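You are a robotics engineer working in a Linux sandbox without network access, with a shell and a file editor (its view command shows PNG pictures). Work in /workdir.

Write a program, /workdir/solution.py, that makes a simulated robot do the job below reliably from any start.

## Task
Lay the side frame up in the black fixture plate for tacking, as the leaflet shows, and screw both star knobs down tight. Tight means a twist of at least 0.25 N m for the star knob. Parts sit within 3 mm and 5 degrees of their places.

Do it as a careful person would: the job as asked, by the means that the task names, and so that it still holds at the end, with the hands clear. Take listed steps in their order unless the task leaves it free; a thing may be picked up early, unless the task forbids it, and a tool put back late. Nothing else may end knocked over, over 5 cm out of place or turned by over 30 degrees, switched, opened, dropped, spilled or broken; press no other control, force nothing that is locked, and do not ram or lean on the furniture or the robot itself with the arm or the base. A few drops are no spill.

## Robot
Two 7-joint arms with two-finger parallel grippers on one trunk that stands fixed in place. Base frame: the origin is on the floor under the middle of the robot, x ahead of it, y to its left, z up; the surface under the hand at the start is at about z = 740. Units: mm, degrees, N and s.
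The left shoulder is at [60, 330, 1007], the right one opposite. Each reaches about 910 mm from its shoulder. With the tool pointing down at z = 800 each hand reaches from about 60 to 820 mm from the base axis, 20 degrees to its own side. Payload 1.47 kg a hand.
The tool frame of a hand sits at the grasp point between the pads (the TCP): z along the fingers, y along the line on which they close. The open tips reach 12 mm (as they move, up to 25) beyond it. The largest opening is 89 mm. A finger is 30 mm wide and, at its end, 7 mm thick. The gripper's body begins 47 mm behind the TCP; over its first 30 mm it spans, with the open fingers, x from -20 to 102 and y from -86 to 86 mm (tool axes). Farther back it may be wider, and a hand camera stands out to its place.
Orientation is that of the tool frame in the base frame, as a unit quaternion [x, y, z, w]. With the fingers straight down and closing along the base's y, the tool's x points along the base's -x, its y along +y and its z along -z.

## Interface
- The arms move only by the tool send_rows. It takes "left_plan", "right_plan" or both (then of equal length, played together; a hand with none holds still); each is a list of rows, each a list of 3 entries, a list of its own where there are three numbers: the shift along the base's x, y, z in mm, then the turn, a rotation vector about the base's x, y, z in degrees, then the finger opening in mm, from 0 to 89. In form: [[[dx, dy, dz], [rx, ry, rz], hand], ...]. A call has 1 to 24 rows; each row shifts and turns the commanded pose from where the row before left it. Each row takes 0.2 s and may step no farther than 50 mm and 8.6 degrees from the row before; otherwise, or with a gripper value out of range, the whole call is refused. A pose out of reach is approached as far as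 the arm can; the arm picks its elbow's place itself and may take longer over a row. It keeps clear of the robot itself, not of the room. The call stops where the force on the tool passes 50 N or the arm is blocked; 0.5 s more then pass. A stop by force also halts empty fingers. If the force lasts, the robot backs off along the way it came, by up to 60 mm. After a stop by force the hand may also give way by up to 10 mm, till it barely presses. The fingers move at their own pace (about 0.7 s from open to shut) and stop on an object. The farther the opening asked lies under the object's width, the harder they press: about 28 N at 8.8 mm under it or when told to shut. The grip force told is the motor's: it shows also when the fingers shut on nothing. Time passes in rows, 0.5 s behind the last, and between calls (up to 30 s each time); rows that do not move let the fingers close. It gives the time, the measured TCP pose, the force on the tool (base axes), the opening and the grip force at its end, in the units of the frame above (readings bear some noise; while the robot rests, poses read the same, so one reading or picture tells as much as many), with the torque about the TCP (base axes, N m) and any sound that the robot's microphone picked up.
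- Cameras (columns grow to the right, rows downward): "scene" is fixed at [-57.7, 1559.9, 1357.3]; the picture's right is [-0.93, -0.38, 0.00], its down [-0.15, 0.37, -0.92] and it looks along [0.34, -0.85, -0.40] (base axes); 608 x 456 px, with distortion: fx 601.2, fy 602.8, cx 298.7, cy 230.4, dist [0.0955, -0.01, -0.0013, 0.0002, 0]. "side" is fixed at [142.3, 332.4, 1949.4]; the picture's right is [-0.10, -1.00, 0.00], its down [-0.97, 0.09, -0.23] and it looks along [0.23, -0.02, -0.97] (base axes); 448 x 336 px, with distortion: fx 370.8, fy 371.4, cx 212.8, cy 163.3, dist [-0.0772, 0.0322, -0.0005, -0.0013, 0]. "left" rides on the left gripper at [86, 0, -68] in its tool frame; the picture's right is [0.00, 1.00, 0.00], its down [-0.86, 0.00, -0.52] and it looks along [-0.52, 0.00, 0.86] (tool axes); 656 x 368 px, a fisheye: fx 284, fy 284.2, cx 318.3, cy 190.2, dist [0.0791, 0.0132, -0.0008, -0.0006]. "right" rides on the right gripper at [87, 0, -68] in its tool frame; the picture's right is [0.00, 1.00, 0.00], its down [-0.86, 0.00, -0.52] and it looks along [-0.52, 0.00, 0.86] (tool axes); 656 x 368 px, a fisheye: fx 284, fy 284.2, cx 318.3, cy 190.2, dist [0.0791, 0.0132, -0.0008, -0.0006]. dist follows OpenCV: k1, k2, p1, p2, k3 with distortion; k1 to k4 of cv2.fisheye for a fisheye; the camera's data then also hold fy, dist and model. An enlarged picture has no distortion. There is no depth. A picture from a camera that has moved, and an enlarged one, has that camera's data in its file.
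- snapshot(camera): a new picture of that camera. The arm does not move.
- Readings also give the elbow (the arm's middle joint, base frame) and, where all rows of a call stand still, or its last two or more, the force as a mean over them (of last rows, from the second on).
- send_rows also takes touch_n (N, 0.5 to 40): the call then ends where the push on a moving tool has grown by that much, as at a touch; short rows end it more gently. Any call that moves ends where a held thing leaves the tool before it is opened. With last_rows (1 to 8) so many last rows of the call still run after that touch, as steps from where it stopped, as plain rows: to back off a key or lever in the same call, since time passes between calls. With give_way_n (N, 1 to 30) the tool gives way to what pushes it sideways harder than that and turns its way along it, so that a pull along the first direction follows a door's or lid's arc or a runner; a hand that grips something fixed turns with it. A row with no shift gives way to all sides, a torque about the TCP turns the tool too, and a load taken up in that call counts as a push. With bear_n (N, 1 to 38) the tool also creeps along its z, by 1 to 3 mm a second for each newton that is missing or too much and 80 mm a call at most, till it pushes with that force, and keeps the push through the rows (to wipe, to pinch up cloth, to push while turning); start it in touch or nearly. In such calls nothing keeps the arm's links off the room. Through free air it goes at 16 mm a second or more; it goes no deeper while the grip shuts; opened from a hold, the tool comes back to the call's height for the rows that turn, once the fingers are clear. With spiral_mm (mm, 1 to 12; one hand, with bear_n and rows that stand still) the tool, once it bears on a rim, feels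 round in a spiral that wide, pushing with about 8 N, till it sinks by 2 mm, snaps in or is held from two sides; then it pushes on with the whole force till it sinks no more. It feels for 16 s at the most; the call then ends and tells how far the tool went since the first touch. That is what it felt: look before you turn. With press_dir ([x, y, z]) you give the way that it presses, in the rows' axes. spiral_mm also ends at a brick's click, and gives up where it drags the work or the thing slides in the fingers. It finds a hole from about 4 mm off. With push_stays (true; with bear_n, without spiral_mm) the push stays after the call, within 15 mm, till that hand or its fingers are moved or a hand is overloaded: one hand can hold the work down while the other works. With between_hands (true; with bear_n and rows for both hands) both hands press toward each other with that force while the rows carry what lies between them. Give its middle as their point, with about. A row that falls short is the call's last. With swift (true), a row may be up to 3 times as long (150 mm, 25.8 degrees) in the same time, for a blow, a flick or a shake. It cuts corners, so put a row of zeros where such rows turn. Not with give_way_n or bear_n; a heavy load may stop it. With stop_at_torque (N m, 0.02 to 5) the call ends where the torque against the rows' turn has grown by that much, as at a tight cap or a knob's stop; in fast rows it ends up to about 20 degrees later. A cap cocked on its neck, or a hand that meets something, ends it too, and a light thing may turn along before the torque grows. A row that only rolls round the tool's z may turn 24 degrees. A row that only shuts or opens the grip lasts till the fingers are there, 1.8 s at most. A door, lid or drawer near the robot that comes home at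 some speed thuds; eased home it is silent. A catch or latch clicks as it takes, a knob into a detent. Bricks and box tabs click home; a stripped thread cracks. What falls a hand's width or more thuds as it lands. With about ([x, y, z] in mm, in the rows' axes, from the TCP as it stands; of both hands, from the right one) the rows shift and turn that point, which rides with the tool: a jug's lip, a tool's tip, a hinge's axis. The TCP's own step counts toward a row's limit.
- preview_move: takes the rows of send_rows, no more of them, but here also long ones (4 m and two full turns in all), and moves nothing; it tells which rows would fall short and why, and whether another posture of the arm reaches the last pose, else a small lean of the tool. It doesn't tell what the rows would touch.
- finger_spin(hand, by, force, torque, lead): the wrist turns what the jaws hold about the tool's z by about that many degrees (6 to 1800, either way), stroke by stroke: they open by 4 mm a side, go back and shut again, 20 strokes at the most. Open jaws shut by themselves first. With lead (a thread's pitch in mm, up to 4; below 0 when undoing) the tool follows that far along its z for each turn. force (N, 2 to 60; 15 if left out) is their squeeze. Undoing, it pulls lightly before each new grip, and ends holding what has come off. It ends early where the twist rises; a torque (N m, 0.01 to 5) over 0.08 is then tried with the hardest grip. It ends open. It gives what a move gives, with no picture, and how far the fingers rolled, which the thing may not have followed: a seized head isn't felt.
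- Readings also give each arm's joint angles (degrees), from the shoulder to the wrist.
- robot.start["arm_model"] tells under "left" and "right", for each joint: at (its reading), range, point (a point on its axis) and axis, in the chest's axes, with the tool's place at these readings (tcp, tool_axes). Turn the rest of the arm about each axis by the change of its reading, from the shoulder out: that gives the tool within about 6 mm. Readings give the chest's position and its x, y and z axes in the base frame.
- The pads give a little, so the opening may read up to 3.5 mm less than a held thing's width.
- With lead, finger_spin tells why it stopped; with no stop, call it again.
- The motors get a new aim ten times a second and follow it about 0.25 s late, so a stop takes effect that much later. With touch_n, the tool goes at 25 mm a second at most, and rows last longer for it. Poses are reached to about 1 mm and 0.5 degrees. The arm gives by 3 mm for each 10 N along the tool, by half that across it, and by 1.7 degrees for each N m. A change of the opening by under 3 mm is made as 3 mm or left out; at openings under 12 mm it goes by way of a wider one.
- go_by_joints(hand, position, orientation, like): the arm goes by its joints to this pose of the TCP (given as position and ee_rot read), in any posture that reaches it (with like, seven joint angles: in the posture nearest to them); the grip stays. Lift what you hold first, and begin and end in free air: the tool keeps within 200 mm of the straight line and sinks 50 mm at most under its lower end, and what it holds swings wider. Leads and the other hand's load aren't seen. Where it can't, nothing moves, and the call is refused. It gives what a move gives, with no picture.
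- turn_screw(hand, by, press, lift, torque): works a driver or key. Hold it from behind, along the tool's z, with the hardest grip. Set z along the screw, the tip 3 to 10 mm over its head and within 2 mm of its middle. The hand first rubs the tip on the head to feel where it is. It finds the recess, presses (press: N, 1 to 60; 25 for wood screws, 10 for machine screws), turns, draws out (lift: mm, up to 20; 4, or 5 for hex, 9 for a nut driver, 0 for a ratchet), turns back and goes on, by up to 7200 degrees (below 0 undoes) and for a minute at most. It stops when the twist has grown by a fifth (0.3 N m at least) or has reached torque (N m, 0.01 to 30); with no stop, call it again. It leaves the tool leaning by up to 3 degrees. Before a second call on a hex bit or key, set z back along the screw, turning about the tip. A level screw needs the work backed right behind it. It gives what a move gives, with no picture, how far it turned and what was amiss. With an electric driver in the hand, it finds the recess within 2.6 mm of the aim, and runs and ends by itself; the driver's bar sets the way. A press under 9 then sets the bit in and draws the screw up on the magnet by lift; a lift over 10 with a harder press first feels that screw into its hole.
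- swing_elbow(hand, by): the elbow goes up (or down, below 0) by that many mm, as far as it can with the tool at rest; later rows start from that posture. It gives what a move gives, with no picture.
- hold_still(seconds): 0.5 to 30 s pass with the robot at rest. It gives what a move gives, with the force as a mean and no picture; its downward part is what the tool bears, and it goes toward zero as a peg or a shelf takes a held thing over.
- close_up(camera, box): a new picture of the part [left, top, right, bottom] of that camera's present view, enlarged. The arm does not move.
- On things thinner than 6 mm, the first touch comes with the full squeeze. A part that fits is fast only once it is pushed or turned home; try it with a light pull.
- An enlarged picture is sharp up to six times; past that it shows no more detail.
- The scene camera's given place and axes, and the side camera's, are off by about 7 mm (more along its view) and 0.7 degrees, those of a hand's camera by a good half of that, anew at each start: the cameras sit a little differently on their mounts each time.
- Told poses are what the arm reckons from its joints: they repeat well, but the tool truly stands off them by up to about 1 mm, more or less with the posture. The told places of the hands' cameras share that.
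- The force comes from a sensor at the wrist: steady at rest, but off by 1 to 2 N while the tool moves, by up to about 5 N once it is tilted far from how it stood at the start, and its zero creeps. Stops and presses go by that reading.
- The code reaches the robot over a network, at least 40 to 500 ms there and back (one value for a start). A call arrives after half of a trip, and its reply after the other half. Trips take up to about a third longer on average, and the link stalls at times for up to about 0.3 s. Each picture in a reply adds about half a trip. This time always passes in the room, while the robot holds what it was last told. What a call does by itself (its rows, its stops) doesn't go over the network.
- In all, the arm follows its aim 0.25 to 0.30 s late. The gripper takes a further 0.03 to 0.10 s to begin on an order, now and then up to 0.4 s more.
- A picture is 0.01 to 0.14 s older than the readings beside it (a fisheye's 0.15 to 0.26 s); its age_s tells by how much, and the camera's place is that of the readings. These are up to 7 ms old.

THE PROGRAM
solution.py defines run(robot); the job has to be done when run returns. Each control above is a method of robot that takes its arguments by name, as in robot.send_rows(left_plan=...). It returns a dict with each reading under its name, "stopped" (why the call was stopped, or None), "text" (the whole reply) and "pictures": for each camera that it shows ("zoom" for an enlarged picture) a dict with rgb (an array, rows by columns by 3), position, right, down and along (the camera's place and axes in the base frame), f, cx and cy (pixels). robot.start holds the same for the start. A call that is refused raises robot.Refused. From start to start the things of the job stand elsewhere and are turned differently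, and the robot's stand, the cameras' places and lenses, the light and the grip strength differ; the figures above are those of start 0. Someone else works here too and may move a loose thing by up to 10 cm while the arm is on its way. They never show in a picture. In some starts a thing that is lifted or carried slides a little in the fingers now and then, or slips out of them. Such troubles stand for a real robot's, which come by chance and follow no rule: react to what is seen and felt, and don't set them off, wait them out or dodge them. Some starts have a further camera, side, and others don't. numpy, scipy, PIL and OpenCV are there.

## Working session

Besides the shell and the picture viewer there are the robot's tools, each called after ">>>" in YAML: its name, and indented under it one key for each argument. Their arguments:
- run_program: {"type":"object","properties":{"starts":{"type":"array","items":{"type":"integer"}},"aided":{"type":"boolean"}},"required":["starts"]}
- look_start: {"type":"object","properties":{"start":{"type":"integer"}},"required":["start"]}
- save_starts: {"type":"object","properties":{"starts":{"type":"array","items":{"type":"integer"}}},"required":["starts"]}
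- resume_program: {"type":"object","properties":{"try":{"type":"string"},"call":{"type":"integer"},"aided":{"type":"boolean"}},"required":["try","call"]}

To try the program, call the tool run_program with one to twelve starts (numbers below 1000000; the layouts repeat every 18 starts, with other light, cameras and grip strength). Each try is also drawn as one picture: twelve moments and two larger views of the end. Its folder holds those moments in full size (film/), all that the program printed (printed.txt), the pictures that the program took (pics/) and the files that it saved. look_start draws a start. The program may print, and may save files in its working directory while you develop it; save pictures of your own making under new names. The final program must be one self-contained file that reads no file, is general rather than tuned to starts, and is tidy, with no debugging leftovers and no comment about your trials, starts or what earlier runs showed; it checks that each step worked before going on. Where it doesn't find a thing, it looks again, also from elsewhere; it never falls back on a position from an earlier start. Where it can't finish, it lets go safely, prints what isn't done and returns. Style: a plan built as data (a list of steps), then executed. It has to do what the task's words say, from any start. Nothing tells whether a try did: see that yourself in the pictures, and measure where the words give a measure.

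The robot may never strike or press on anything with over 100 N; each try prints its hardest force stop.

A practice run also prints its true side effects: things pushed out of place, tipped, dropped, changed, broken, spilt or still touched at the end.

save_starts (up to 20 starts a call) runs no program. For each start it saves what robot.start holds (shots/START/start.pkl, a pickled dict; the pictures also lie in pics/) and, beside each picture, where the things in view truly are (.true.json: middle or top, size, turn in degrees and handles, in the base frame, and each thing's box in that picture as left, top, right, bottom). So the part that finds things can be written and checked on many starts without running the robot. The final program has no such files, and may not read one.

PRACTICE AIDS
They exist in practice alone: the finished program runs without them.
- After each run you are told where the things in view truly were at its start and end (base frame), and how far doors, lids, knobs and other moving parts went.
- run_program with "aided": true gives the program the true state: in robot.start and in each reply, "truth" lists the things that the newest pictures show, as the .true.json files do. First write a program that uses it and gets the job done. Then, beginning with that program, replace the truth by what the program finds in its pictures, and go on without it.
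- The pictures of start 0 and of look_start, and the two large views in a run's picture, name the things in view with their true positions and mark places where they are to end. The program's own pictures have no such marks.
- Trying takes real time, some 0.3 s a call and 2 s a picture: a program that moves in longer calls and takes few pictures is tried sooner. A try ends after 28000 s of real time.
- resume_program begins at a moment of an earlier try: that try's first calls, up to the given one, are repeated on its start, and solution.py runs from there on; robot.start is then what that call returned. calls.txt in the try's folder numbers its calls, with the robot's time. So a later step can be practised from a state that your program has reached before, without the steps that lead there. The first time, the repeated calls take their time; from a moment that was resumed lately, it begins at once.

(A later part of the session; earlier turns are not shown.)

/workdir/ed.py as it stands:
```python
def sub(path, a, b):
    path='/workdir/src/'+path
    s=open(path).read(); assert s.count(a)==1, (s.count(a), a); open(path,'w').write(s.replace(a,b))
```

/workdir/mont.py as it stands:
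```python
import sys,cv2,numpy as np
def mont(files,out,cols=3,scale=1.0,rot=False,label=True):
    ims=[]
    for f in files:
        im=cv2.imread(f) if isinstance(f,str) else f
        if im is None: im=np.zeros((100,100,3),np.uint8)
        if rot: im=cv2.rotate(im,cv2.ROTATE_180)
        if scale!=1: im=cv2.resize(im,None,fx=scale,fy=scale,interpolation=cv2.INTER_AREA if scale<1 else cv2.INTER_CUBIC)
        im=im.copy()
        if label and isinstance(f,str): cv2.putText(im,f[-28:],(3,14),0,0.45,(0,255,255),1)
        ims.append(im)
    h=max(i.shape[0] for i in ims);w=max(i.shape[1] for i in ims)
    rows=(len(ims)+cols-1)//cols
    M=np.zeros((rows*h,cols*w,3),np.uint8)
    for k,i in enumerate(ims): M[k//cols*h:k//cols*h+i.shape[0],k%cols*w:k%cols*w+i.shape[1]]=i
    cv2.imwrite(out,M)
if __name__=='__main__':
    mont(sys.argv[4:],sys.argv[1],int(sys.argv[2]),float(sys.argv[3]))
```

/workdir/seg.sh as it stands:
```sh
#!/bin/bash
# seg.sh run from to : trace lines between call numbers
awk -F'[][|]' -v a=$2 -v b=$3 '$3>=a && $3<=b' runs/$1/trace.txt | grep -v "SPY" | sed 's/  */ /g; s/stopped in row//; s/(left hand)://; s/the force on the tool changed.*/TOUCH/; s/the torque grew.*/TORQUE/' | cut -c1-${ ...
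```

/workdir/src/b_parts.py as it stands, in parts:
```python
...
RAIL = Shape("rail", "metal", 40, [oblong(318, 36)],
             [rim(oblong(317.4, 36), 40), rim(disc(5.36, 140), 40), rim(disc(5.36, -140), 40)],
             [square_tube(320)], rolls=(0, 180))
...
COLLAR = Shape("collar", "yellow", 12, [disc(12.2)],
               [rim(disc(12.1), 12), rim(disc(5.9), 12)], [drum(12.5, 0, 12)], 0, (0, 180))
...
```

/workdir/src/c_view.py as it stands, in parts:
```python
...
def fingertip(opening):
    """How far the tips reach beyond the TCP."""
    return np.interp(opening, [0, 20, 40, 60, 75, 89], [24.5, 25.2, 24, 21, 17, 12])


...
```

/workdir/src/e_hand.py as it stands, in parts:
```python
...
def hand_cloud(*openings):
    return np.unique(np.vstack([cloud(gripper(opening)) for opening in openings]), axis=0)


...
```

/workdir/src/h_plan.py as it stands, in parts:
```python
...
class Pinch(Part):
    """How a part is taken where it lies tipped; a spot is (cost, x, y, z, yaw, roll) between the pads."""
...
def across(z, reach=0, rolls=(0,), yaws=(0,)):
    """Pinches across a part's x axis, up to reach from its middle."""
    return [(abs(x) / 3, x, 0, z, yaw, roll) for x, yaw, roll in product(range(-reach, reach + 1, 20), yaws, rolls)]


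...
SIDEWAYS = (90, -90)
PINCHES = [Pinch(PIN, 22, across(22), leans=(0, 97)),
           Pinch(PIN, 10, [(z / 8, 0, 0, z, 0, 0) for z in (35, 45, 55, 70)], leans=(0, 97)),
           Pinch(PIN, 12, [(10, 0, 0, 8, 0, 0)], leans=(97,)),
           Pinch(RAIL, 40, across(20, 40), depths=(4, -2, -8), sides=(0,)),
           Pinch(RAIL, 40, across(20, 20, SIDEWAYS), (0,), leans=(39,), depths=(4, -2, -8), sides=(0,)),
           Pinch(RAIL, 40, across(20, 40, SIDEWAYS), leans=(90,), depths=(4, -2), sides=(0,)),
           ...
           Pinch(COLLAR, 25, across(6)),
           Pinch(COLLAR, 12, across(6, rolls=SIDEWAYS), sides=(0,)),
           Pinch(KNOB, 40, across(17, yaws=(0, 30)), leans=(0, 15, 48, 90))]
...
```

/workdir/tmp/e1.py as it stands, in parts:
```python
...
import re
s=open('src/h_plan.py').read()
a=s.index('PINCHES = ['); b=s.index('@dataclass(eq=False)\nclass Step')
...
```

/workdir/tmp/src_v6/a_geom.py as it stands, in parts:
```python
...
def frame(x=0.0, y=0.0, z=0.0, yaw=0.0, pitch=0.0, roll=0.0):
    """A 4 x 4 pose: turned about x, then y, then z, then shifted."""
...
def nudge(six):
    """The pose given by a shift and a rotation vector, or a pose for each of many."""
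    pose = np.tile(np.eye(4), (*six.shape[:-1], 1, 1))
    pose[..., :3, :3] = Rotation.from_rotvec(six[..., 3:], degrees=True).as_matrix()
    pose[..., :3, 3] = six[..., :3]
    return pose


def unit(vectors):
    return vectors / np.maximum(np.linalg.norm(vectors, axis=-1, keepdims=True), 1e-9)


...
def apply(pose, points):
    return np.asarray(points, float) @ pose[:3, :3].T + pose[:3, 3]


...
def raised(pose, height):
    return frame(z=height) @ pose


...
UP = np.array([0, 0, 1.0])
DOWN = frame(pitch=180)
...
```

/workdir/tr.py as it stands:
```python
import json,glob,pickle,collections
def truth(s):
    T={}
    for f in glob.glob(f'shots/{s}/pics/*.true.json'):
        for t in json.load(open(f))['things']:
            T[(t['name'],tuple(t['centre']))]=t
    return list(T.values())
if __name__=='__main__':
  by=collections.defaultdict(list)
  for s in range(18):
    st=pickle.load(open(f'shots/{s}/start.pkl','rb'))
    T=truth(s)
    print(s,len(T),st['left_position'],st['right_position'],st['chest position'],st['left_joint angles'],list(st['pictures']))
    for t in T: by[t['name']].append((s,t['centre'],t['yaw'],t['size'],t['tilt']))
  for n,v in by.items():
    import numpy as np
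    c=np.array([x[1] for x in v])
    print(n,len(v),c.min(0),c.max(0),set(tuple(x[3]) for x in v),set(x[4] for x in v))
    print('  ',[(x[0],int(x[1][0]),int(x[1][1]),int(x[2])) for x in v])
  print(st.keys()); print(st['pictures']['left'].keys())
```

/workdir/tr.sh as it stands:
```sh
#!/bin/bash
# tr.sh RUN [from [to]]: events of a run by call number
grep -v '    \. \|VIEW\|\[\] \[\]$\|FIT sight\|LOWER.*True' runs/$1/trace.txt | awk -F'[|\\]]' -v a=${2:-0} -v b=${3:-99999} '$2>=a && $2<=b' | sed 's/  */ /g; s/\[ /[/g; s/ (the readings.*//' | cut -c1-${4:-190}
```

```bash
cd /workdir && python3 - <<'EOF'
exec(open('/workdir/dev.py').read())
print([(p.shape.name,p.width,len(p.grips),round(min((c for c,_,_ in p.grips),default=-1))) for p in PINCHES])
for L in (39,42,45):
  for d in (-2,-5,-8,-10):
    p=Pinch(RAIL, 40, across(20, 0, (90,)), (0,), leans=(L,), depths=(d,), sides=(0,))
    tip=fingertip(40); grip=frame(0,0,20,0,roll=90)@DOWN@frame(0,0,d-tip)
    rest = nudge(np.r_[0, 0, 0, L * unit(np.cross(UP, grip[:3, 2]))]); rest = raised(rest, -apply(rest, RAIL.corners)[:, 2].min())
    pts=apply(rest@grip,hand_cloud(40,46)); k=pts[:,2].argmin(); print(L,d,round(pts[k,2],1),hand_cloud(40,46)[k])
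EOF
```

```text
[('pin', 22, 130, 5), ('pin', 10, 385, 6), ('pin', 12, 38, 64), ('rail', 40, 71, 0), ('rail', 40, 12, 32), ('rail', 40, 164, 45), ('cross tube', 40, 606, 0), ('gusset', 4, 466, 0), ('clamp bar', 22, 206, 4), ('clamp bar', 14, 6, 32), ('clamp bar', 14, 364, 45), ('collar', 25, 77, 9), ('collar', 12, 0, -1), ('star knob', 40, 476, 0)]
39 -2 5.1 [-15.  -30.   23.1]
39 -5 7.0 [-15.  -30.   23.1]
39 -8 8.9 [-15.  -30.   23.1]
39 -10 10.2 [-15.  -30.   23.1]
42 -2 6.3 [-15.  -30.   23.1]
42 -5 8.3 [-15.  -30.   23.1]
42 -8 10.3 [-15.  -30.   23.1]
42 -10 11.6 [-15.  -30.   23.1]
45 -2 7.4 [-15.  -30.   23.1]
45 -5 9.5 [-15.  -30.   23.1]
45 -8 11.7 [-15.  -30.   23.1]
45 -10 13.1 [-15.  -30.   23.1]
```

```bash
cd /workdir && python3 - <<'EOF'
from ed import sub
sub('h_plan.py','Pinch(COLLAR, 12, across(6, rolls=SIDEWAYS), sides=(0,)),','Pinch(COLLAR, 12, across(6, rolls=SIDEWAYS), (0,), leans=(50,), depths=(0, -5), sides=(0,)),')
exec(open('/workdir/dev.py').read())
print([(p.shape.name,p.width,len(p.grips)) for p in PINCHES][-3:])
EOF
./build.sh
```

```text
[('collar', 25, 77), ('collar', 12, 4), ('star knob', 40, 476)]
2024 /workdir/solution.py
```

>>> run_program:
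  starts: [100,101,102,103,104,105,106,107,108,109,110,111]
  aided: true

```text
start 100: the simulator could not run this start; take another

start 101: the program ran to its end; ended at 1542 s after 606 calls; force stops 0; side effects: none; picture: runs/028_start101/film.png
truly, at the start (base frame, mm): locating pin middle [350.0, -265.0, 782.0], turned 64.0 degrees; corner gusset middle [294.0, 447.0, 751.0], turned 178.0 degrees; locating pin middle [603.0, -29.0, 782.0], turned 31.0 degrees; corner gusset middle [428.0, 438.0, 751.0], turned -117.0 degrees; locating pin middle [623.0, -102.0, 782.0], turned -84.0 degrees; corner gusset middle [676.0, 329.0, 751.0], turned -94.0 degrees; locating pin middle [584.0, 40.0, 782.0], turned 17.0 degrees; corner gusset middle [258.0, 114.0, 751.0], turned -5.0 degrees; short cross tube middle [304.0, -111.0, 760.0], turned 4.0 degrees; short cross tube middle [315.0, -177.0, 760.0], turned -6.0 degrees; short cross tube middle [349.0, -378.0, 760.0], turned 115.0 degrees; drilled rail middle [395.0, 536.0, 760.0], turned 3.0 degrees; clamp bar middle [636.0, -333.0, 747.0], turned 169.0 degrees; thrust collar middle [256.0, 272.0, 746.0], turned -1.0 degrees; drilled rail middle [383.0, 655.0, 760.0], turned -169.0 degrees; clamp bar middle [440.0, -240.0, 747.0], turned -86.0 degrees
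truly, at the end (base frame, mm): locating pin middle [535.0, 10.0, 789.0], turned 94.0 degrees; corner gusset middle [395.0, 270.0, 824.0], turned 90.0 degrees; locating pin middle [535.0, 290.0, 789.0], turned 61.0 degrees; corner gusset middle [515.0, 30.0, 824.0], turned -90.0 degrees; locating pin middle [375.0, 10.0, 789.0], turned -99.0 degrees; corner gusset middle [395.0, 30.0, 824.0], turned 180.0 degrees; locating pin middle [375.0, 290.0, 789.0], turned 31.0 degrees; corner gusset middle [516.0, 270.0, 824.0], turned 0.0 degrees; short cross tube middle [454.0, 150.0, 793.0], turned 0.0 degrees; short cross tube middle [455.0, 290.0, 793.0], turned 0.0 degrees; short cross tube middle [456.0, 10.0, 793.0], turned 180.0 degrees; drilled rail middle [536.0, 150.0, 793.0], turned -90.0 degrees; clamp bar middle [455.0, 87.0, 820.0], turned 180.0 degrees; thrust collar middle [455.0, 88.0, 833.0], turned -30.0 degrees; drilled rail middle [374.0, 150.0, 793.0], turned 90.0 degrees; clamp bar middle [455.0, 212.0, 820.0], turned 0.0 degrees
rail (-80, 0): the rail is no longer where it was

start 102: the program ran to its end; ended at 1510 s after 657 calls; force stops 0; side effects: none; picture: runs/028_start102/film.png
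truly, at the start (base frame, mm): locating pin middle [703.0, 257.0, 782.0], turned -69.0 degrees; corner gusset middle [360.0, 464.0, 751.0], turned 162.0 degrees; locating pin middle [704.0, 53.0, 782.0], turned -3.0 degrees; corner gusset middle [481.0, 454.0, 751.0], turned 120.0 degrees; locating pin middle [761.0, -242.0, 782.0], turned 15.0 degrees; corner gusset middle [607.0, 446.0, 751.0], turned -64.0 degrees; locating pin middle [826.0, -21.0, 782.0], turned -82.0 degrees; corner gusset middle [381.0, 194.0, 751.0], turned 142.0 degrees; short cross tube middle [412.0, -47.0, 760.0], turned -2.0 degrees; short cross tube middle [388.0, -124.0, 760.0], turned -15.0 degrees; short cross tube middle [402.0, -280.0, 760.0], turned 66.0 degrees; drilled rail middle [470.0, 555.0, 760.0], turned 0.0 degrees; clamp bar middle [515.0, -117.0, 747.0], turned -83.0 degrees; thrust collar middle [428.0, 64.0, 746.0], turned 13.0 degrees; drilled rail middle [517.0, 668.0, 760.0], turned 7.0 degrees; clamp bar middle [572.0, -346.0, 747.0], turned -32.0 degrees
truly, at the end (base frame, mm): locating pin middle [635.0, 340.0, 789.0], turned -69.0 degrees; corner gusset middle [496.0, 80.0, 824.0], turned 180.0 degrees; locating pin middle [635.0, 60.0, 789.0], turned -3.0 degrees; corner gusset middle [616.0, 321.0, 824.0], turned 0.0 degrees; locating pin middle [475.0, 60.0, 789.0], turned 45.0 degrees; corner gusset middle [616.0, 81.0, 824.0], turned -90.0 degrees; locating pin middle [475.0, 340.0, 789.0], turned -37.0 degrees; corner gusset middle [495.0, 320.0, 824.0], turned 90.0 degrees; short cross tube middle [555.0, 200.0, 793.0], turned 0.0 degrees; short cross tube middle [555.0, 340.0, 793.0], turned 0.0 degrees; short cross tube middle [556.0, 61.0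, 793.0], turned -180.0 degrees; drilled rail middle [636.0, 200.0, 793.0], turned -90.0 degrees; clamp bar middle [554.0, 262.0, 820.0], turned -1.0 degrees; thrust collar middle [555.0, 138.0, 833.0], turned 29.0 degrees; drilled rail middle [475.0, 201.0, 793.0], turned -90.0 degrees; clamp bar middle [554.0, 138.0, 820.0], turned 0.0 degrees
gusset (80, 140): the gusset slipped out of the fingers
gusset (-80, -140): the gusset slipped out of the fingers

start 103: the program ran to its end; ended at 1503 s after 647 calls; force stops 0; side effects: none; picture: runs/028_start103/film.png
truly, at the start (base frame, mm): locating pin middle [523.0, 80.0, 782.0], turned -74.0 degrees; corner gusset middle [333.0, 574.0, 751.0], turned -10.0 degrees; locating pin middle [694.0, -58.0, 782.0], turned 56.0 degrees; corner gusset middle [498.0, 526.0, 751.0], turned 7.0 degrees; locating pin middle [522.0, -67.0, 782.0], turned 57.0 degrees; corner gusset middle [740.0, 497.0, 751.0], turned -72.0 degrees; locating pin middle [793.0, -76.0, 782.0], turned -111.0 degrees; corner gusset middle [365.0, 221.0, 751.0], turned -47.0 degrees; short cross tube middle [404.0, 38.0, 760.0], turned 11.0 degrees; short cross tube middle [392.0, -44.0, 760.0], turned -3.0 degrees; short cross tube middle [393.0, -123.0, 760.0], turned 8.0 degrees; drilled rail middle [529.0, 670.0, 760.0], turned -2.0 degrees; clamp bar middle [455.0, -209.0, 747.0], turned -4.0 degrees; thrust collar middle [365.0, 426.0, 746.0], turned -86.0 degrees; drilled rail middle [471.0, 760.0, 760.0], turned -7.0 degrees; clamp bar middle [581.0, -30.0, 747.0], turned -90.0 degrees
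truly, at the end (base frame, mm): locating pin middle [635.0, 440.0, 789.0], turned -29.0 degrees; corner gusset middle [496.0, 180.0, 824.0], turned 180.0 degrees; locating pin middle [475.0, 440.0, 789.0], turned 105.0 degrees; corner gusset middle [616.0, 420.0, 824.0], turned 0.0 degrees; locating pin middle [635.0, 160.0, 789.0], turned 87.0 degrees; corner gusset middle [616.0, 181.0, 824.0], turned -90.0 degrees; locating pin middle [475.0, 160.0, 789.0], turned -76.0 degrees; corner gusset middle [495.0, 419.0, 824.0], turned 90.0 degrees; short cross tube middle [555.0, 300.0, 793.0], turned 0.0 degrees; short cross tube middle [556.0, 440.0, 793.0], turned 0.0 degrees; short cross tube middle [556.0, 160.0, 793.0], turned 0.0 degrees; drilled rail middle [636.0, 300.0, 793.0], turned -90.0 degrees; clamp bar middle [555.0, 362.0, 820.0], turned 0.0 degrees; thrust collar middle [556.0, 238.0, 833.0], turned -116.0 degrees; drilled rail middle [476.0, 300.0, 793.0], turned -90.0 degrees; clamp bar middle [555.0, 238.0, 820.0], turned 0.0 degrees
rail (80, 0): the rail is no longer where it was
star knob (0, 62): the star knob has not caught its thread
star knob (0, 62): the star knob is not in its place

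start 104: the simulator could not run this start; take another

start 105: the program ran to its end; ended at 1420 s after 595 calls; force stops 0; side effects: none; picture: runs/028_start105/film.png
truly, at the start (base frame, mm): locating pin middle [737.0, 22.0, 782.0], turned 85.0 degrees; corner gusset middle [437.0, 550.0, 751.0], turned -81.0 degrees; locating pin middle [746.0, 143.0, 782.0], turned 16.0 degrees; corner gusset middle [574.0, 493.0, 751.0], turned -87.0 degrees; locating pin middle [465.0, -237.0, 782.0], turned 46.0 degrees; corner gusset middle [716.0, 472.0, 751.0], turned 12.0 degrees; locating pin middle [798.0, -54.0, 782.0], turned 174.0 degrees; corner gusset middle [442.0, 253.0, 751.0], turned 120.0 degrees; short cross tube middle [596.0, -272.0, 760.0], turned 29.0 degrees; short cross tube middle [438.0, -93.0, 760.0], turned 3.0 degrees; short cross tube middle [476.0, -160.0, 760.0], turned 5.0 degrees; drilled rail middle [661.0, 617.0, 760.0], turned 3.0 degrees; clamp bar middle [574.0, -46.0, 747.0], turned -94.0 degrees; thrust collar middle [461.0, 136.0, 746.0], turned -139.0 degrees; drilled rail middle [582.0, 738.0, 760.0], turned 167.0 degrees; clamp bar middle [633.0, -61.0, 747.0], turned -89.0 degrees
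truly, at the end (base frame, mm): locating pin middle [525.0, 390.0, 789.0], turned 114.0 degrees; corner gusset middle [665.0, 371.0, 824.0], turned 0.0 degrees; locating pin middle [685.0, 110.0, 789.0], turned 15.0 degrees; corner gusset middle [665.0, 131.0, 824.0], turned -90.0 degrees; locating pin middle [685.0, 390.0, 789.0], turned 105.0 degrees; corner gusset middle [546.0, 371.0, 824.0], turned 90.0 degrees; locating pin middle [525.0, 110.0, 789.0], turned 158.0 degrees; corner gusset middle [545.0, 130.0, 824.0], turned -180.0 degrees; short cross tube middle [605.0, 111.0, 793.0], turned 0.0 degrees; short cross tube middle [606.0, 391.0, 793.0], turned 0.0 degrees; short cross tube middle [605.0, 250.0, 793.0], turned 0.0 degrees; drilled rail middle [686.0, 250.0, 793.0], turned -90.0 degrees; clamp bar middle [606.0, 313.0, 820.0], turned 0.0 degrees; thrust collar middle [605.0, 188.0, 833.0], turned -123.0 degrees; drilled rail middle [524.0, 250.0, 793.0], turned 90.0 degrees; clamp bar middle [605.0, 189.0, 820.0], turned 0.0 degrees

start 106: the simulator could not run this start; take another

start 107: the simulator could not run this start; take another

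start 108: the program ran to its end; ended at 1687 s after 652 calls; force stops 0; side effects: none; picture: runs/028_start108/film.png
truly, at the start (base frame, mm): locating pin middle [652.0, -133.0, 782.0], turned 151.0 degrees; corner gusset middle [283.0, 575.0, 751.0], turned 131.0 degrees; locating pin middle [377.0, -133.0, 782.0], turned -85.0 degrees; corner gusset middle [406.0, 537.0, 751.0], turned -94.0 degrees; locating pin middle [643.0, 16.0, 782.0], turned 176.0 degrees; corner gusset middle [566.0, 553.0, 751.0], turned -90.0 degrees; locating pin middle [361.0, -89.0, 782.0], turned 118.0 degrees; corner gusset middle [299.0, 274.0, 751.0], turned 116.0 degrees; short cross tube middle [279.0, 55.0, 760.0], turned -24.0 degrees; short cross tube middle [317.0, -34.0, 760.0], turned 5.0 degrees; short cross tube middle [255.0, -172.0, 760.0], turned -69.0 degrees; drilled rail middle [390.0, 816.0, 760.0], turned 172.0 degrees; clamp bar middle [419.0, -4.0, 747.0], turned -95.0 degrees; thrust collar middle [457.0, 650.0, 746.0], turned 3.0 degrees; drilled rail middle [413.0, 728.0, 760.0], turned -1.0 degrees; clamp bar middle [473.0, -55.0, 747.0], turned -93.0 degrees
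truly, at the end (base frame, mm): locating pin middle [376.0, 160.0, 789.0], turned 165.0 degrees; corner gusset middle [396.0, 420.0, 824.0], turned 90.0 degrees; locating pin middle [535.0, 160.0, 789.0], turned -54.0 degrees; corner gusset middle [515.0, 420.0, 824.0], turned 0.0 degrees; locating pin middle [535.0, 440.0, 789.0], turned -145.0 degrees; corner gusset middle [516.0, 180.0, 824.0], turned -90.0 degrees; locating pin middle [375.0, 440.0, 789.0], turned -166.0 degrees; corner gusset middle [395.0, 179.0, 824.0], turned -180.0 degrees; short cross tube middle [455.0, 300.0, 793.0], turned 0.0 degrees; short cross tube middle [456.0, 159.0, 793.0], turned 0.0 degrees; short cross tube middle [455.0, 440.0, 793.0], turned 0.0 degrees; drilled rail middle [375.0, 299.0, 793.0], turned 90.0 degrees; clamp bar middle [456.0, 238.0, 820.0], turned 0.0 degrees; thrust collar middle [456.0, 362.0, 833.0], turned -28.0 degrees; drilled rail middle [536.0, 299.0, 793.0], turned -90.0 degrees; clamp bar middle [456.0, 362.0, 820.0], turned 0.0 degrees
gusset (-80, -140): the gusset slipped out of the fingers

start 109: the program ran to its end; ended at 1845 s after 715 calls; force stops 0; side effects: none; picture: runs/028_start109/film.png
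truly, at the start (base frame, mm): locating pin middle [613.0, -160.0, 782.0], turned -148.0 degrees; corner gusset middle [286.0, 496.0, 751.0], turned -87.0 degrees; locating pin middle [578.0, 17.0, 782.0], turned -173.0 degrees; corner gusset middle [400.0, 518.0, 751.0], turned -90.0 degrees; locating pin middle [650.0, -12.0, 782.0], turned -23.0 degrees; corner gusset middle [536.0, 499.0, 751.0], turned 110.0 degrees; locating pin middle [300.0, -110.0, 782.0], turned 85.0 degrees; corner gusset middle [296.0, 267.0, 751.0], turned 168.0 degrees; short cross tube middle [295.0, -4.0, 760.0], turned -169.0 degrees; short cross tube middle [387.0, -306.0, 760.0], turned -157.0 degrees; short cross tube middle [407.0, -221.0, 760.0], turned -179.0 degrees; drilled rail middle [393.0, 619.0, 760.0], turned -1.0 degrees; clamp bar middle [407.0, -81.0, 747.0], turned -94.0 degrees; thrust collar middle [205.0, 340.0, 746.0], turned -19.0 degrees; drilled rail middle [396.0, 724.0, 760.0], turned -16.0 degrees; clamp bar middle [471.0, -62.0, 747.0], turned -80.0 degrees
truly, at the end (base frame, mm): locating pin middle [375.0, 110.0, 789.0], turned -135.0 degrees; corner gusset middle [514.0, 370.0, 824.0], turned 0.0 degrees; locating pin middle [535.0, 110.0, 789.0], turned -165.0 degrees; corner gusset middle [515.0, 131.0, 824.0], turned -90.0 degrees; locating pin middle [535.0, 390.0, 789.0], turned 15.0 degrees; corner gusset middle [394.0, 370.0, 824.0], turned 90.0 degrees; locating pin middle [375.0, 390.0, 789.0], turned 165.0 degrees; corner gusset middle [395.0, 131.0, 824.0], turned -180.0 degrees; short cross tube middle [455.0, 391.0, 793.0], turned -180.0 degrees; short cross tube middle [455.0, 111.0, 793.0], turned -180.0 degrees; short cross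 tube middle [455.0, 251.0, 793.0], turned 180.0 degrees; drilled rail middle [535.0, 249.0, 793.0], turned -90.0 degrees; clamp bar middle [454.0, 189.0, 820.0], turned 0.0 degrees; thrust collar middle [455.0, 189.0, 833.0], turned -93.0 degrees; drilled rail middle [375.0, 250.0, 793.0], turned -90.0 degrees; clamp bar middle [455.0, 313.0, 820.0], turned 0.0 degrees
cross tube (0, 140): the cross tube is no longer where it was

start 110: the simulator could not run this start; take another

start 111: the program ran to its end; ended at 2045 s after 830 calls; force stops 0; side effects: none; picture: runs/028_start111/film.png
truly, at the start (base frame, mm): locating pin middle [510.0, -71.0, 782.0], turned 91.0 degrees; corner gusset middle [387.0, 535.0, 751.0], turned -93.0 degrees; locating pin middle [767.0, -119.0, 782.0], turned -139.0 degrees; corner gusset middle [491.0, 490.0, 751.0], turned -86.0 degrees; locating pin middle [703.0, 37.0, 782.0], turned -73.0 degrees; corner gusset middle [619.0, 504.0, 751.0], turned 155.0 degrees; locating pin middle [625.0, -222.0, 782.0], turned 130.0 degrees; corner gusset middle [359.0, 243.0, 751.0], turned -135.0 degrees; short cross tube middle [368.0, -16.0, 760.0], turned 0.0 degrees; short cross tube middle [415.0, -80.0, 760.0], turned 0.0 degrees; short cross tube middle [467.0, -141.0, 760.0], turned 2.0 degrees; drilled rail middle [505.0, 610.0, 760.0], turned 0.0 degrees; clamp bar middle [528.0, 33.0, 747.0], turned 178.0 degrees; thrust collar middle [342.0, 344.0, 746.0], turned -85.0 degrees; drilled rail middle [539.0, 732.0, 760.0], turned 10.0 degrees; clamp bar middle [572.0, -80.0, 747.0], turned -90.0 degrees
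truly, at the end (base frame, mm): locating pin middle [635.0, 390.0, 789.0], turned 135.0 degrees; corner gusset middle [615.0, 370.0, 824.0], turned 0.0 degrees; locating pin middle [475.0, 109.0, 789.0], turned -165.0 degrees; corner gusset middle [616.0, 130.0, 824.0], turned -90.0 degrees; locating pin middle [635.0, 109.0, 789.0], turned -75.0 degrees; corner gusset middle [495.0, 129.0, 824.0], turned 179.0 degrees; locating pin middle [475.0, 390.0, 789.0], turned -135.0 degrees; corner gusset middle [495.0, 370.0, 824.0], turned 90.0 degrees; short cross tube middle [556.0, 391.0, 793.0], turned 0.0 degrees; short cross tube middle [556.0, 250.0, 793.0], turned 0.0 degrees; short cross tube middle [555.0, 110.0, 793.0], turned 0.0 degrees; drilled rail middle [474.0, 249.0, 793.0], turned -90.0 degrees; clamp bar middle [555.0, 188.0, 820.0], turned 0.0 degrees; thrust collar middle [555.0, 312.0, 833.0], turned -84.0 degrees; drilled rail middle [636.0, 249.0, 793.0], turned -90.0 degrees; clamp bar middle [555.0, 313.0, 820.0], turned 0.0 degrees
pin (-80, -140): the pin is not in its place
cross tube (0, 140): the fingers met something on their way to the cross tube
cross tube (0, 140): the cross tube is no longer where it was
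cross tube (0, -140): the cross tube slipped out of the fingers
gusset (80, -140): the gusset slipped out of the fingers
```

```bash
cd /workdir; ls -d runs/02[6-9]*; ls -la --time-style=full-iso runs/02[6-9]*/trace.txt | cut -c30-; for r in runs/028*; do echo "$(basename $r) $(grep -c TORQUE $r/trace.txt) $(grep -h 'SCREW' $r/trace.txt | cut -c1-40 | tr '\n' ' ') $(grep -h 'WEIGH' $r/trace.txt | sed 's/.*WEIGH//' | tr '\n' ' ')"; done; free -m
```

```text
runs/028_start100
runs/028_start101
runs/028_start102
runs/028_start103
runs/028_start104
runs/028_start105
runs/028_start106
runs/028_start107
runs/028_start108
runs/028_start109
runs/028_start110
runs/028_start111
08 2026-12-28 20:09:06.637717252 +0000 runs/028_start100/trace.txt
72 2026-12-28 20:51:03.325609737 +0000 runs/028_start101/trace.txt
92 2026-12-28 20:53:05.989604496 +0000 runs/028_start102/trace.txt
05 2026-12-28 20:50:27.345611274 +0000 runs/028_start103/trace.txt
24 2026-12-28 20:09:07.085717233 +0000 runs/028_start104/trace.txt
38 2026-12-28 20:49:24.649613952 +0000 runs/028_start105/trace.txt
40 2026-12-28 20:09:10.161717102 +0000 runs/028_start106/trace.txt
53 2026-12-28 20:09:13.425716962 +0000 runs/028_start107/trace.txt
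74 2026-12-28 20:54:08.765601815 +0000 runs/028_start108/trace.txt
00 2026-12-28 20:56:18.565596269 +0000 runs/028_start109/trace.txt
03 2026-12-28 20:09:09.249717141 +0000 runs/028_start110/trace.txt
00 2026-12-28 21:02:16.749580967 +0000 runs/028_start111/trace.txt
028_start100 0  
028_start101 0 [1346|522] SCREW 47 1.3980000000000246 [1506|591] SCREW 48 0.6979999999999791   0.01  -0.01 
028_start102 0 [1340|577] SCREW 43 17.19799999999998 [1480|643] SCREW 45 1.2980000000000018   -0.01  -0.01 
028_start103 0 [1328|567] SCREW 47 -2.0019999999999527 [1477|636] SCREW 48 0.09800000000007003   -0.04  0.06 
028_start104 0  
028_start105 0 [1242|515] SCREW 45 0.6979999999999791 [1393|583] SCREW 47 1.7980000000000018   -0.02  -0.05 
028_start106 0  
028_start107 0  
028_start108 0 [1448|551] SCREW 48 0.09800000000007003 [1655|638] SCREW 48 -2.302000000000021   0.02  0.06 
028_start109 0 [1599|613] SCREW 50 -2.701999999999998 [1809|701] SCREW 52 -0.3020000000000209   0.0  -0.06 
028_start110 0  
028_start111 0 [1830|736] SCREW 54 -2.5019999999999527 [2011|817] SCREW 61 -0.20199999999999818   -0.02  0.02 
               total        used        free      shared  buff/cache   available
Mem:            3984         353        3563          13         305        3630
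Swap:              0           0           0
```

```bash
cd /workdir && ./seg.sh 028_start102 522 580 200 | sed 's/J \[[^]]*\]//' | cut -c1-150
```

```text
[1224|522] . l [360.5 16.3 823.2 148.6 0.3]  F [0.3, -0.3, 0.4] M [0.04, 0.05, -0.01] gap 88.8 
[1226|523] . l [360.4 16.3 823.2 148.6 0.3]  F [0.6, 0.0, 0.4] M [0.01, 0.09, -0.01] gap 48.8 
[1229|524] . l [359.5 15.3 767.9 148.6 0.1]  F [0.6, -0.2, 0.7] M [0.04, 0.08, 0.0] gap 48.8 
[1231|525] . l [359.5 15.4 767.9 148.6 0.1]  F [0.7, 0.1, 0.6] M [0.03, 0.09, 0.0] gap 37.9 
[1232|526] . l [359.3 15.4 782.4 148.6 0.1]  F [0.8, 0.1, -0.2] M [-0.01, 0.12, -0.02] gap 37.9 
[1238|527] . l [ 469.2 188. 870.3 -104.5 0.2]  F [0.9, -0.1, 0.5] M [0.0, 0.14, -0.01] gap 37.9 
[1241|528] . l [555.2 262. 898.2 -59.7 0.1]  F [0.7, -0.1, 0.5] M [0.01, 0.11, -0.01] gap 37.9 
[1243|529] . l [554.8 262.1 893.3 -59.7 0. ]  F [0.9, -0.1, 0.7] M [0.0, 0.15, 0.02] gap 37.6  3  TOUCH
[1244|530] . l [554.9 262.1 893.3 -59.8 0.1]  F [-2.1, 0.9, 1.6] M [-0.05, 0.1, 0.0] gap 37.6 
[1245|531] . l [554.9 262.1 893.3 -59.8 0.1]  F [-1.9, 1.0, 1.6] M [-0.06, 0.15, 0.0] gap 37.6 
[1246|532] . l [554.9 262.1 893.3 -59.8 0.1]  F [-1.8, 0.6, 1.7] M [0.0, 0.16, 0.0] gap 37.6 
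[1248|533] . l [554.9 262.1 893.3 -59.8 0.1]  F [-2.7, 1.1, 2.2] M [-0.1, 0.1, -0.01] gap 37.6  3  TOUCH
[1248|534] VIEW 86
[1248|534] FIT measure_slide KNOB view 86 d [-0. 0. -8.26 -0. -0. -0. ] sup [0.42 0.5 ]
[1248|534] LOWER star knob True off [-0.19 -0.47 3.14 -0.06 0.1 0.06]
[1252|535] . l [554.8 261.7 892.5 59.9 0.3]  F [-4.3, 1.6, 1.6] M [-0.06, 0.03, 0.02] gap 37.6 
[1254|536] . l [554.8 261.7 892.5 59.9 0.2]  F [-1.5, 0.9, -0.5] M [-0.05, 0.07, -0.01] gap 37.6  4  TOUCH
[1254|536] FAST True 0.0
[1255|537] . l [555.8 261.5 892.3 59.9 0.2]  F [0.7, -0.2, 0.4] M [0.03, 0.1, -0.01] gap 52.8 
[1258|538] . l [555.8 261.9 892.6 -59.7 0.1]  F [0.5, 0.0, 0.8] M [0.0, 0.07, -0.01] gap 52.8 
[1259|539] . l [555.1 262.4 892.7 -60. 0.1]  F [0.4, -0.3, 0.4] M [0.04, 0.07, -0.02] gap 52.8 
[1261|540] . l [554.9 262.2 892.8 -60. 0.1]  F [-0.5, -0.8, 1.2] M [0.03, 0.08, 0.0] gap 37.6 
[1264|541] . l [554.9 262. 891.8 60.1 0.1]  F [-0.1, 0.3, 3.2] M [-0.02, 0.07, -0.01] gap 37.6 
[1265|542] . l [555.2 261.9 891. 60.1 0.1]  F [0.3, 0.1, 0.6] M [0.0, 0.04, -0.02] gap 52.8 
[1269|543] . l [555.5 262.4 891.4 -59.7 0.3]  F [0.6, 0.5, 0.8] M [-0.07, 0.08, -0.01] gap 52.8 
[1270|544] . l [554.8 262.6 891.3 -60. 0.3]  F [0.2, 0.2, 0.8] M [-0.03, 0.02, -0.01] gap 52.8 
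[1271|545] . l [554.2 261.5 891.1 -59.5 0.3]  F [0.7, 0.2, 0.8] M [-0.03, 0.1, -0.01] gap 52.8 
[1272|546] . l [555.8 262.5 891.3 -59.5 0.3]  F [0.5, 0.1, 0.8] M [-0.01, 0.06, -0.01] gap 52.8 
[1273|547] . l [555.1 262. 891.5 -60.1 0.4]  F [-1.7, -1.0, 1.6] M [0.0, 0.17, -0.03] gap 37.6 
[1277|548] . l [554.9 262.2 890.5 60. 0.3]  F [-0.3, -0.2, 0.7] M [0.04, 0.1, 0.03] gap 37.6 
[1278|549] . l [555. 262.2 890.6 60. 0.3]  F [0.9, 0.2, 0.7] M [-0.03, 0.12, -0.01] gap 52.8 
[1281|550] . l [555.8 262.7 889.4 -59.5 0.2]  F [0.4, 0.4, 0.8] M [-0.05, 0.06, -0.01] gap 52.4 
[1282|551] . l [554.7 262.5 889.3 -59.7 0.3]  F [0.4, 0.5, 0.7] M [-0.08, 0.05, -0.01] gap 52.8 
[1284|552] . l [554.5 262.4 889.4 -59.7 0.3]  F [0.0, 0.1, 1.1] M [-0.05, 0.08, 0.0] gap 37.6 
[1288|553] . l [554.8 261.6 888.7 60.1 0.1]  F [1.5, 0.2, -1.4] M [-0.05, 0.09, -0.06] gap 37.6 
[1290|554] . l [555. 261.8 890.1 60.1 0.1]  F [0.3, 0.0, 1.0] M [0.01, 0.04, -0.01] gap 52.4 
[1293|555] . l [555.1 262.3 890.1 -59.5 0.2]  F [0.2, 0.3, 0.7] M [-0.04, 0.03, 0.0] gap 52.8 
[1294|556] . l [554.8 262.2 890.1 -59.7 0. ]  F [-0.1, -0.2, 0.9] M [-0.01, 0.12, 0.01] gap 37.6 
[1297|557] . l [554.8 261.9 889. 59.9 0. ]  F [-0.6, 0.3, 5.1] M [0.03, 0.15, 0.03] gap 37.6 
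[1299|558] . l [554.7 261.9 888.9 59.7 0. ]  F [0.4, 0.1, 0.6] M [0.0, 0.06, -0.01] gap 52.8 
[1302|559] . l [555.1 262.4 887.3 -59.6 0.1]  F [0.4, 0.3, 0.8] M [-0.05, 0.04, -0.01] gap 52.8 
[1304|560] . l [554.8 262.1 887.4 -59.7 0.1]  F [0.3, -0.1, 1.6] M [-0.02, 0.14, 0.02] gap 37.6 
[1308|561] . l [554.9 262. 886.4 60.3 0. ]  F [1.8, -0.3, -1.5] M [0.05, 0.08, -0.05] gap 37.6 
[1310|562] . l [555. 261.9 887.4 60.3 0. ]  F [0.5, 0.3, 0.8] M [-0.04, 0.07, -0.01] gap 52.8 
[1313|563] . l [555.1 261.4 887. -59.5 0.3]  F [0.7, 0.4, 0.7] M [-0.05, 0.1, -0.02] gap 52.8 
[1314|564] . l [555.3 262.6 887. -59.7 0.3]  F [0.5, -0.3, 0.7] M [0.05, 0.06, -0.02] gap 52.8 
[1315|565] . l [555.2 261.8 887.2 -59.7 0.3]  F [0.8, 0.1, 0.8] M [-0.01, 0.1, -0.02] gap 52.8 
[1316|566] . l [555.2 261.8 887.4 -59.7 0.1]  F [0.8, 0.0, 0.8] M [-0.05, 0.12, 0.01] gap 37.6 
[1320|567] . l [555.1 262.5 886.3 60.3 0.1]  F [1.2, 2.2, 0.4] M [-0.02, 0.06, 0.02] gap 37.6 
[1321|568] . l [555. 262. 886.3 60.3 0.1]  F [0.2, 0.4, 0.7] M [-0.06, 0.02, -0.01] gap 52.8 
[1324|569] . l [554.9 262.6 885.8 -59.3 0.3]  F [0.4, 0.6, 1.0] M [-0.07, 0.06, -0.01] gap 52.8 
[1325|570] . l [555.3 262.2 886.5 -59.7 0.3]  F [0.9, 0.0, 0.6] M [0.01, 0.13, -0.02] gap 52.8 
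[1326|571] . l [554.9 262. 886.4 -59.7 0.3]  F [0.8, 0.1, 0.7] M [-0.04, 0.13, -0.03] gap 37.6 
[1330|572] . l [554.8 262.2 885.6 60.4 0.3]  F [0.1, 0.5, 0.5] M [-0.06, 0.05, -0.03] gap 37.6 
[1331|573] . l [554.8 262.2 885.6 60.5 0.3]  F [0.6, 0.5, 0.4] M [-0.07, 0.09, -0.01] gap 52.8 
[1334|574] . l [554.8 261.8 885.4 -59.3 0.1]  F [0.5, 0.3, 0.4] M [-0.04, 0.06, -0.02] gap 52.8 
[1335|575] . l [555. 261.9 885.3 -59.6 0.1]  F [1.3, 0.8, 0.5] M [-0.03, 0.05, 0.0] gap 37.6 
[1338|576] . l [555. 262.5 884.5 88.5 0.1]  F [-0.2, 1.7, 2.2] M [0.03, 0.5, -0.35] gap 37.6  12  TORQUE
[1340|577] . l [555.1 262.5 884.3 88.1 0.3]  F [0.2, 1.0, 2.4] M [0.01, 0.55, -0.27] gap 37.6  2  TORQUE
[1340|577] SCREW 43 17.19799999999998
[1341|578] . l [555.1 262.5 884.2 88.5 0.3]  F [0.5, -0.1, 0.5] M [0.0, 0.07, -0.02] gap 49.6 
[1343|579] . l [554.7 262.5 900.8 88.5 0.3]  F [0.5, 0.1, 0.4] M [0.0, 0.07, -0.02] gap 49.6 
[1343|579] STEP star knob (0, -62)
[1347|580] . l [342.2 327.5 872.5 113.3 31.2]  F [-0.6, 0.2, 0.5] M [0.02, -0.07, 0.04] gap 49.6 
```

View /workdir/runs/028_start102/film.png

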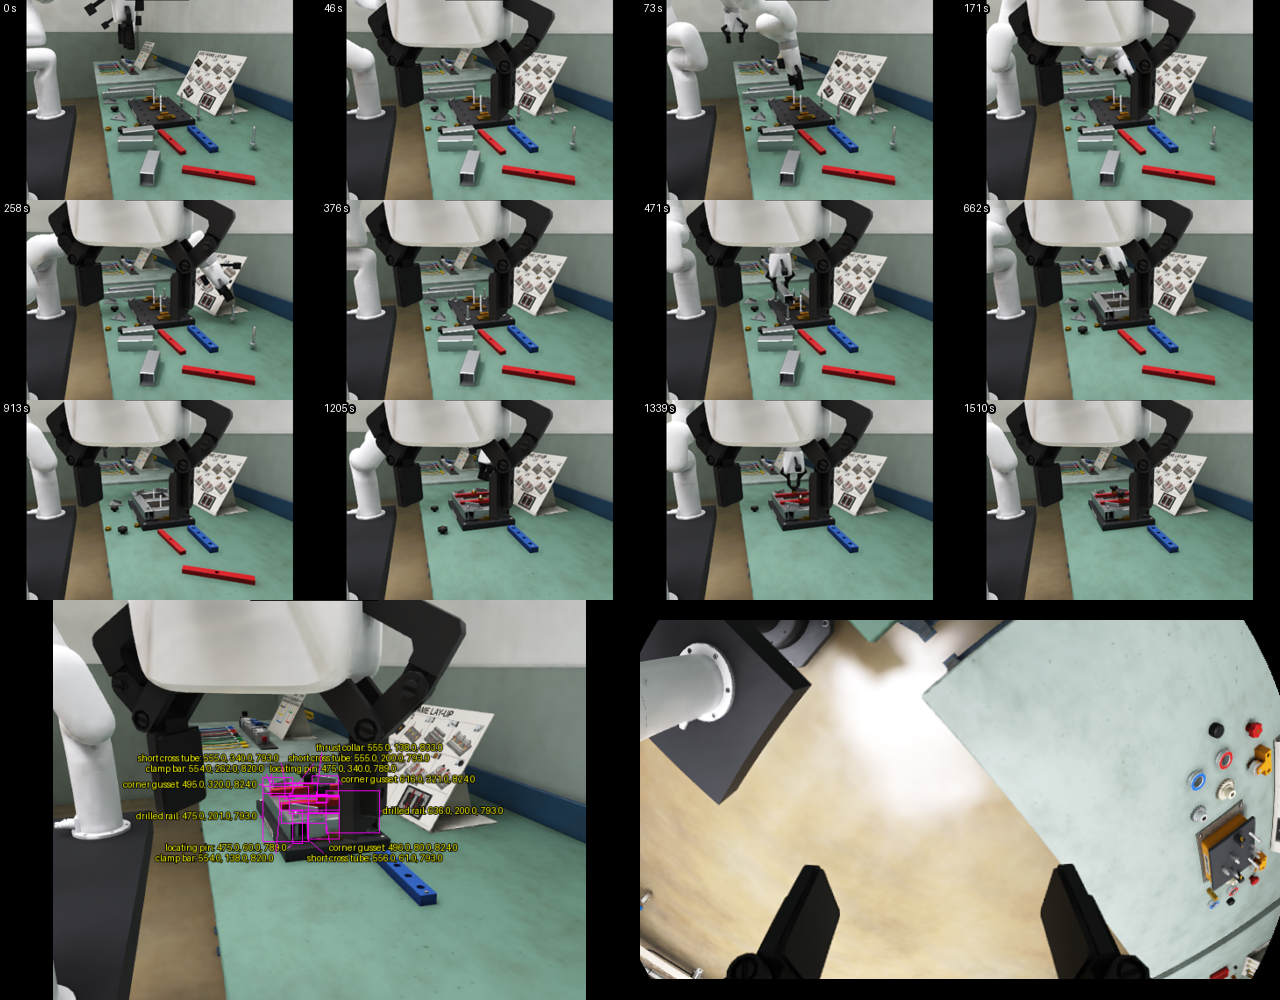

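```bash
cd /workdir && ./tr.sh 028_start111 | grep -v "^\[[0-9|]*\] \(FIND\|VIEW\)" | grep -v "FIT refit.*sup \[0.[5-9]\|FIT sight.*sup \[0.[5-9]\|LOWER.*True" | cut -c1-175 | sed -n 1,62p; echo; ./tr.sh 028_start103 490 525 175 | head -30
```

```text
[106|50] SURVEY [array([553.8, 249.4, 740. , -0.1, 0. ]), array([555.6, 251.4, 740. , 0.1, 0. ])] [array([-2.94, 4.22, 5.51, -0.12, -0.56, 0.2 ]), array([2.41, 2.31, -2.41, 0.
[106|50] STEP pin (80, 140)
[146|55] MOVE collar left ASIDE 23.9 pick [416.9 375.9 767.4 180. 0. ] 36 put [368.9 403.5 767.4 150. 0. ] 36
[196|74] MOVE pin left direct 0.1 pick [508.9 -71.6 802.8 135. 0. ] 21 put [634.2 389.2 809.8 179.9 0. ] 21
[237|89] STEP pin (80, -140)
[245|91] MOVE pin left direct 5.1 pick [699.1 37.4 805.9 150. 15. ] 21 put [631.3 110.5 812.9 149.9 15. ] 21
[282|108] STEP pin (-80, 140)
[290|110] MOVE pin left direct 9.3 pick [620.1 -219. 807. 135. 27. ] 21 put [471. 386.4 814. -135.1 27. ] 21
[335|128] STEP pin (-80, -140)
[355|132] MOVE pin left direct 12.9 pick [760.5 -116.9 806.8 150. 38. ] 21 put [467.5 109.6 813.8 179.9 38. ] 21
[380|144] FIT measure_slide PIN view 29 d [0. 0. -2.46 -0. 0. -0. ] sup [0.26 0.53]
[380|144] FIT measure_slide PIN view 29 d [0. -0. 8.58 -0. 0. -0. ] sup [0.33 0.58]
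[380|144] FIT measure_slide PIN view 29 d [0. -0. 14.12 -0. 0. -0. ] sup [0.07 0.81]
[380|144] FIT measure_slide PIN view 29 d [0. 0. 8. -0. 0. -0.] sup [0.08 1. ]
[380|144] LOWER pin False off [-0.62 -0.07 29.19 -0.22 -0.08 0.2 ]
[400|147] FIT measure_slide PIN view 30 d [0. 0. -7.07 -0. -0. -0. ] sup [0.38 0.58]
[400|147] FIT measure_slide PIN view 30 d [0. 0. 5.96 -0. -0. -0. ] sup [0.18 0.61]
[400|147] FIT measure_slide PIN view 30 d [0. 0. 19.45 -0. -0. -0. ] sup [0.07 0.81]
[400|147] FIT measure_slide PIN view 30 d [0. 0. 10.66 -0. -0. -0. ] sup [0.08 1. ]
[400|147] LOWER pin False off [-3.58 0.14 14.2 0.15 0.07 0.92]
[409|152] FIT measure_slide PIN view 31 d [-0. 0. 0.55 -0. 0. 0. ] sup [0.23 0.61]
[409|152] FIT measure_slide PIN view 31 d [0. -0. -16.91 -0. 0. 0. ] sup [0.15 0.75]
[409|152] FIT measure_slide PIN view 31 d [-0. -0. -1.13 -0. 0. 0. ] sup [0.03 0.89]
[409|152] FIT measure_slide PIN view 31 d [0. -0. 9.26 -0. 0. 0. ] sup [0.08 1. ]
[409|152] LOWER pin False off [-0.98 -0.05 14.58 0.03 -0.08 -0.13]
[428|155] FIT measure_slide PIN view 32 d [0. -0. 1.48 -0. -0. 0. ] sup [0.27 0.61]
[428|155] FIT measure_slide PIN view 32 d [0. -0. 9.09 -0. -0. 0. ] sup [0.16 0.69]
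[428|155] FIT measure_slide PIN view 32 d [0. -0. -2.3 -0. -0. 0. ] sup [0. 0.92]
[428|155] FIT measure_slide PIN view 32 d [0. 0. -21.89 -0. -0. 0. ] sup [0.06 1. ]
[428|155] LOWER pin False off [-6.38 -1.12 11.83 0.65 -0.44 -0.1 ]
[438|162] FIT measure_slide PIN view 33 d [-0. -0. -0.88 0. -0. 0. ] sup [0.36 0.61]
[438|162] FIT measure_slide PIN view 33 d [-0. -0. -14.53 0. -0. 0. ] sup [0.15 0.75]
[438|162] FIT measure_slide PIN view 33 d [0. -0. -0.8 0. -0. 0. ] sup [0.03 0.92]
[438|162] FIT measure_slide PIN view 33 d [0. 0. 9.95 0. -0. 0. ] sup [0.11 1. ]
[438|162] LOWER pin False off [-2.6 0.42 24.33 0.29 -0.19 -0.09]
[458|165] FIT measure_slide PIN view 34 d [0. -0. -7.74 0. 0. 0. ] sup [0.23 0.61]
[458|165] FIT measure_slide PIN view 34 d [0. 0. -17.24 0. 0. 0. ] sup [0.07 0.78]
[458|165] FIT measure_slide PIN view 34 d [0. -0. 0. 0. 0. 0.] sup [0. 0.94]
[458|165] FIT measure_slide PIN view 34 d [0. 0. -11.82 0. 0. 0. ] sup [0.14 1. ]
[458|165] LOWER pin False off [-3.62 -0.75 20.61 0.11 0.17 0.45]
[467|172] FIT measure_slide PIN view 35 d [-0. 0. 4.53 -0. -0. -0. ] sup [0.14 0.61]
[467|172] FIT measure_slide PIN view 35 d [0. 0. 0. -0. -0. -0.] sup [0. 0.78]
[467|172] FIT measure_slide PIN view 35 d [-0. 0. -0. -0. -0. -0.] sup [0. 0.94]
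[467|172] FIT measure_slide PIN view 35 d [0. 0. 4.87 -0. -0. -0. ] sup [0.08 1. ]
[467|172] LOWER pin False off [-0.15 -1.14 19.75 -0.21 -0.08 0.57]
[498|185] TROUBLE the pin is not in its place
[520|195] SPOT pin [39, 40, 41] [445.52 105.59 780. ]
[541|205] ANY pin [42, 43, 44, 45] spot [445.52 105.59 780. ] sure 0.55 mid [466.61 107.37 774. ] z [0.99 -0.01 -0.12] truth locating pin [468.0, 107.0, 774.0] 97
[541|205] ANY pin [42, 43, 44, 45] spot [445.52 105.59 780. ] sure 0.55 mid [466.27 106.94 773.19] z [1. 0. -0.1] truth locating pin [468.0, 107.0, 774.0] 97
[541|205] MOVE pin left ASIDE 75.5 pick [445.5 107.9 798.4 179.7 3.3] 33 put [389.7 132.1 774.7 60. 3. ] 33
[629|230] SPOT pin [46, 47, 48] [388. 130. 755.]
[650|240] ANY pin [49, 50, 51, 52] spot [388. 130. 755.] sure 0.5 mid [379.21 114.23 748.37] z [-0.48 -0.87 -0.11] truth locating pin [380.0, 114.0, 749.0] 97
[650|240] ANY pin [49, 50, 51, 52] spot [388. 130. 755.] sure 0.51 mid [379.35 114.42 748.35] z [-0.49 -0.87 -0.09] truth locating pin [380.0, 114.0, 749.0] 97
[650|240] MOVE pin left ASIDE 48.0 pick [373.7 104.5 770.6 -119.3 45.2] 21 put [400. 73.2 791.4 -90. 50. ] 21
[722|256] MOVE pin left direct 0.1 pick [398.9 52.3 802.8 135. 0. ] 21 put [473.5 109.6 809.8 149.9 0. ] 21
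[760|273] STEP rail (80, 0)
[773|277] MOVE rail left direct 0.6 pick [539. 730.1 782. -170.5 0. ] 51 put [633.8 249.2 815. 89.9 0. ] 51
[791|287] WEIGH -0.02
[827|303] STEP rail (-80, 0)
[837|307] MOVE rail left direct 0.6 pick [504.5 608.9 782. 179.8 0. ] 51 put [473.8 249.6 815. 89.9 0. ] 51
[855|317] WEIGH 0.02
[874|324] FIT measure_slide RAIL view 61 d [0. 0. 4.68 -0. 0. 0. ] sup [0.57 0.19]

[1182|502] TROUBLE the star knob is not in its place
[1189|506] FIT refit KNOB view 81 d [1.26 -2.67 0. 0. 0. -1.65] sup [0.76 0.6 ]
[1189|506] MOVE star knob left direct 1.5 pick [525.1 20. 768.1 136.3 0. ] 49.3 put [555.3 361.3 877.1 -60.1 0. ] 49.3
[1192|508] FIT refit KNOB view 82 d [-0.98 0.7 0. 0. 0. -3.32] sup [0.47 0.6 ]
[1225|522] FAST True 0.0
```

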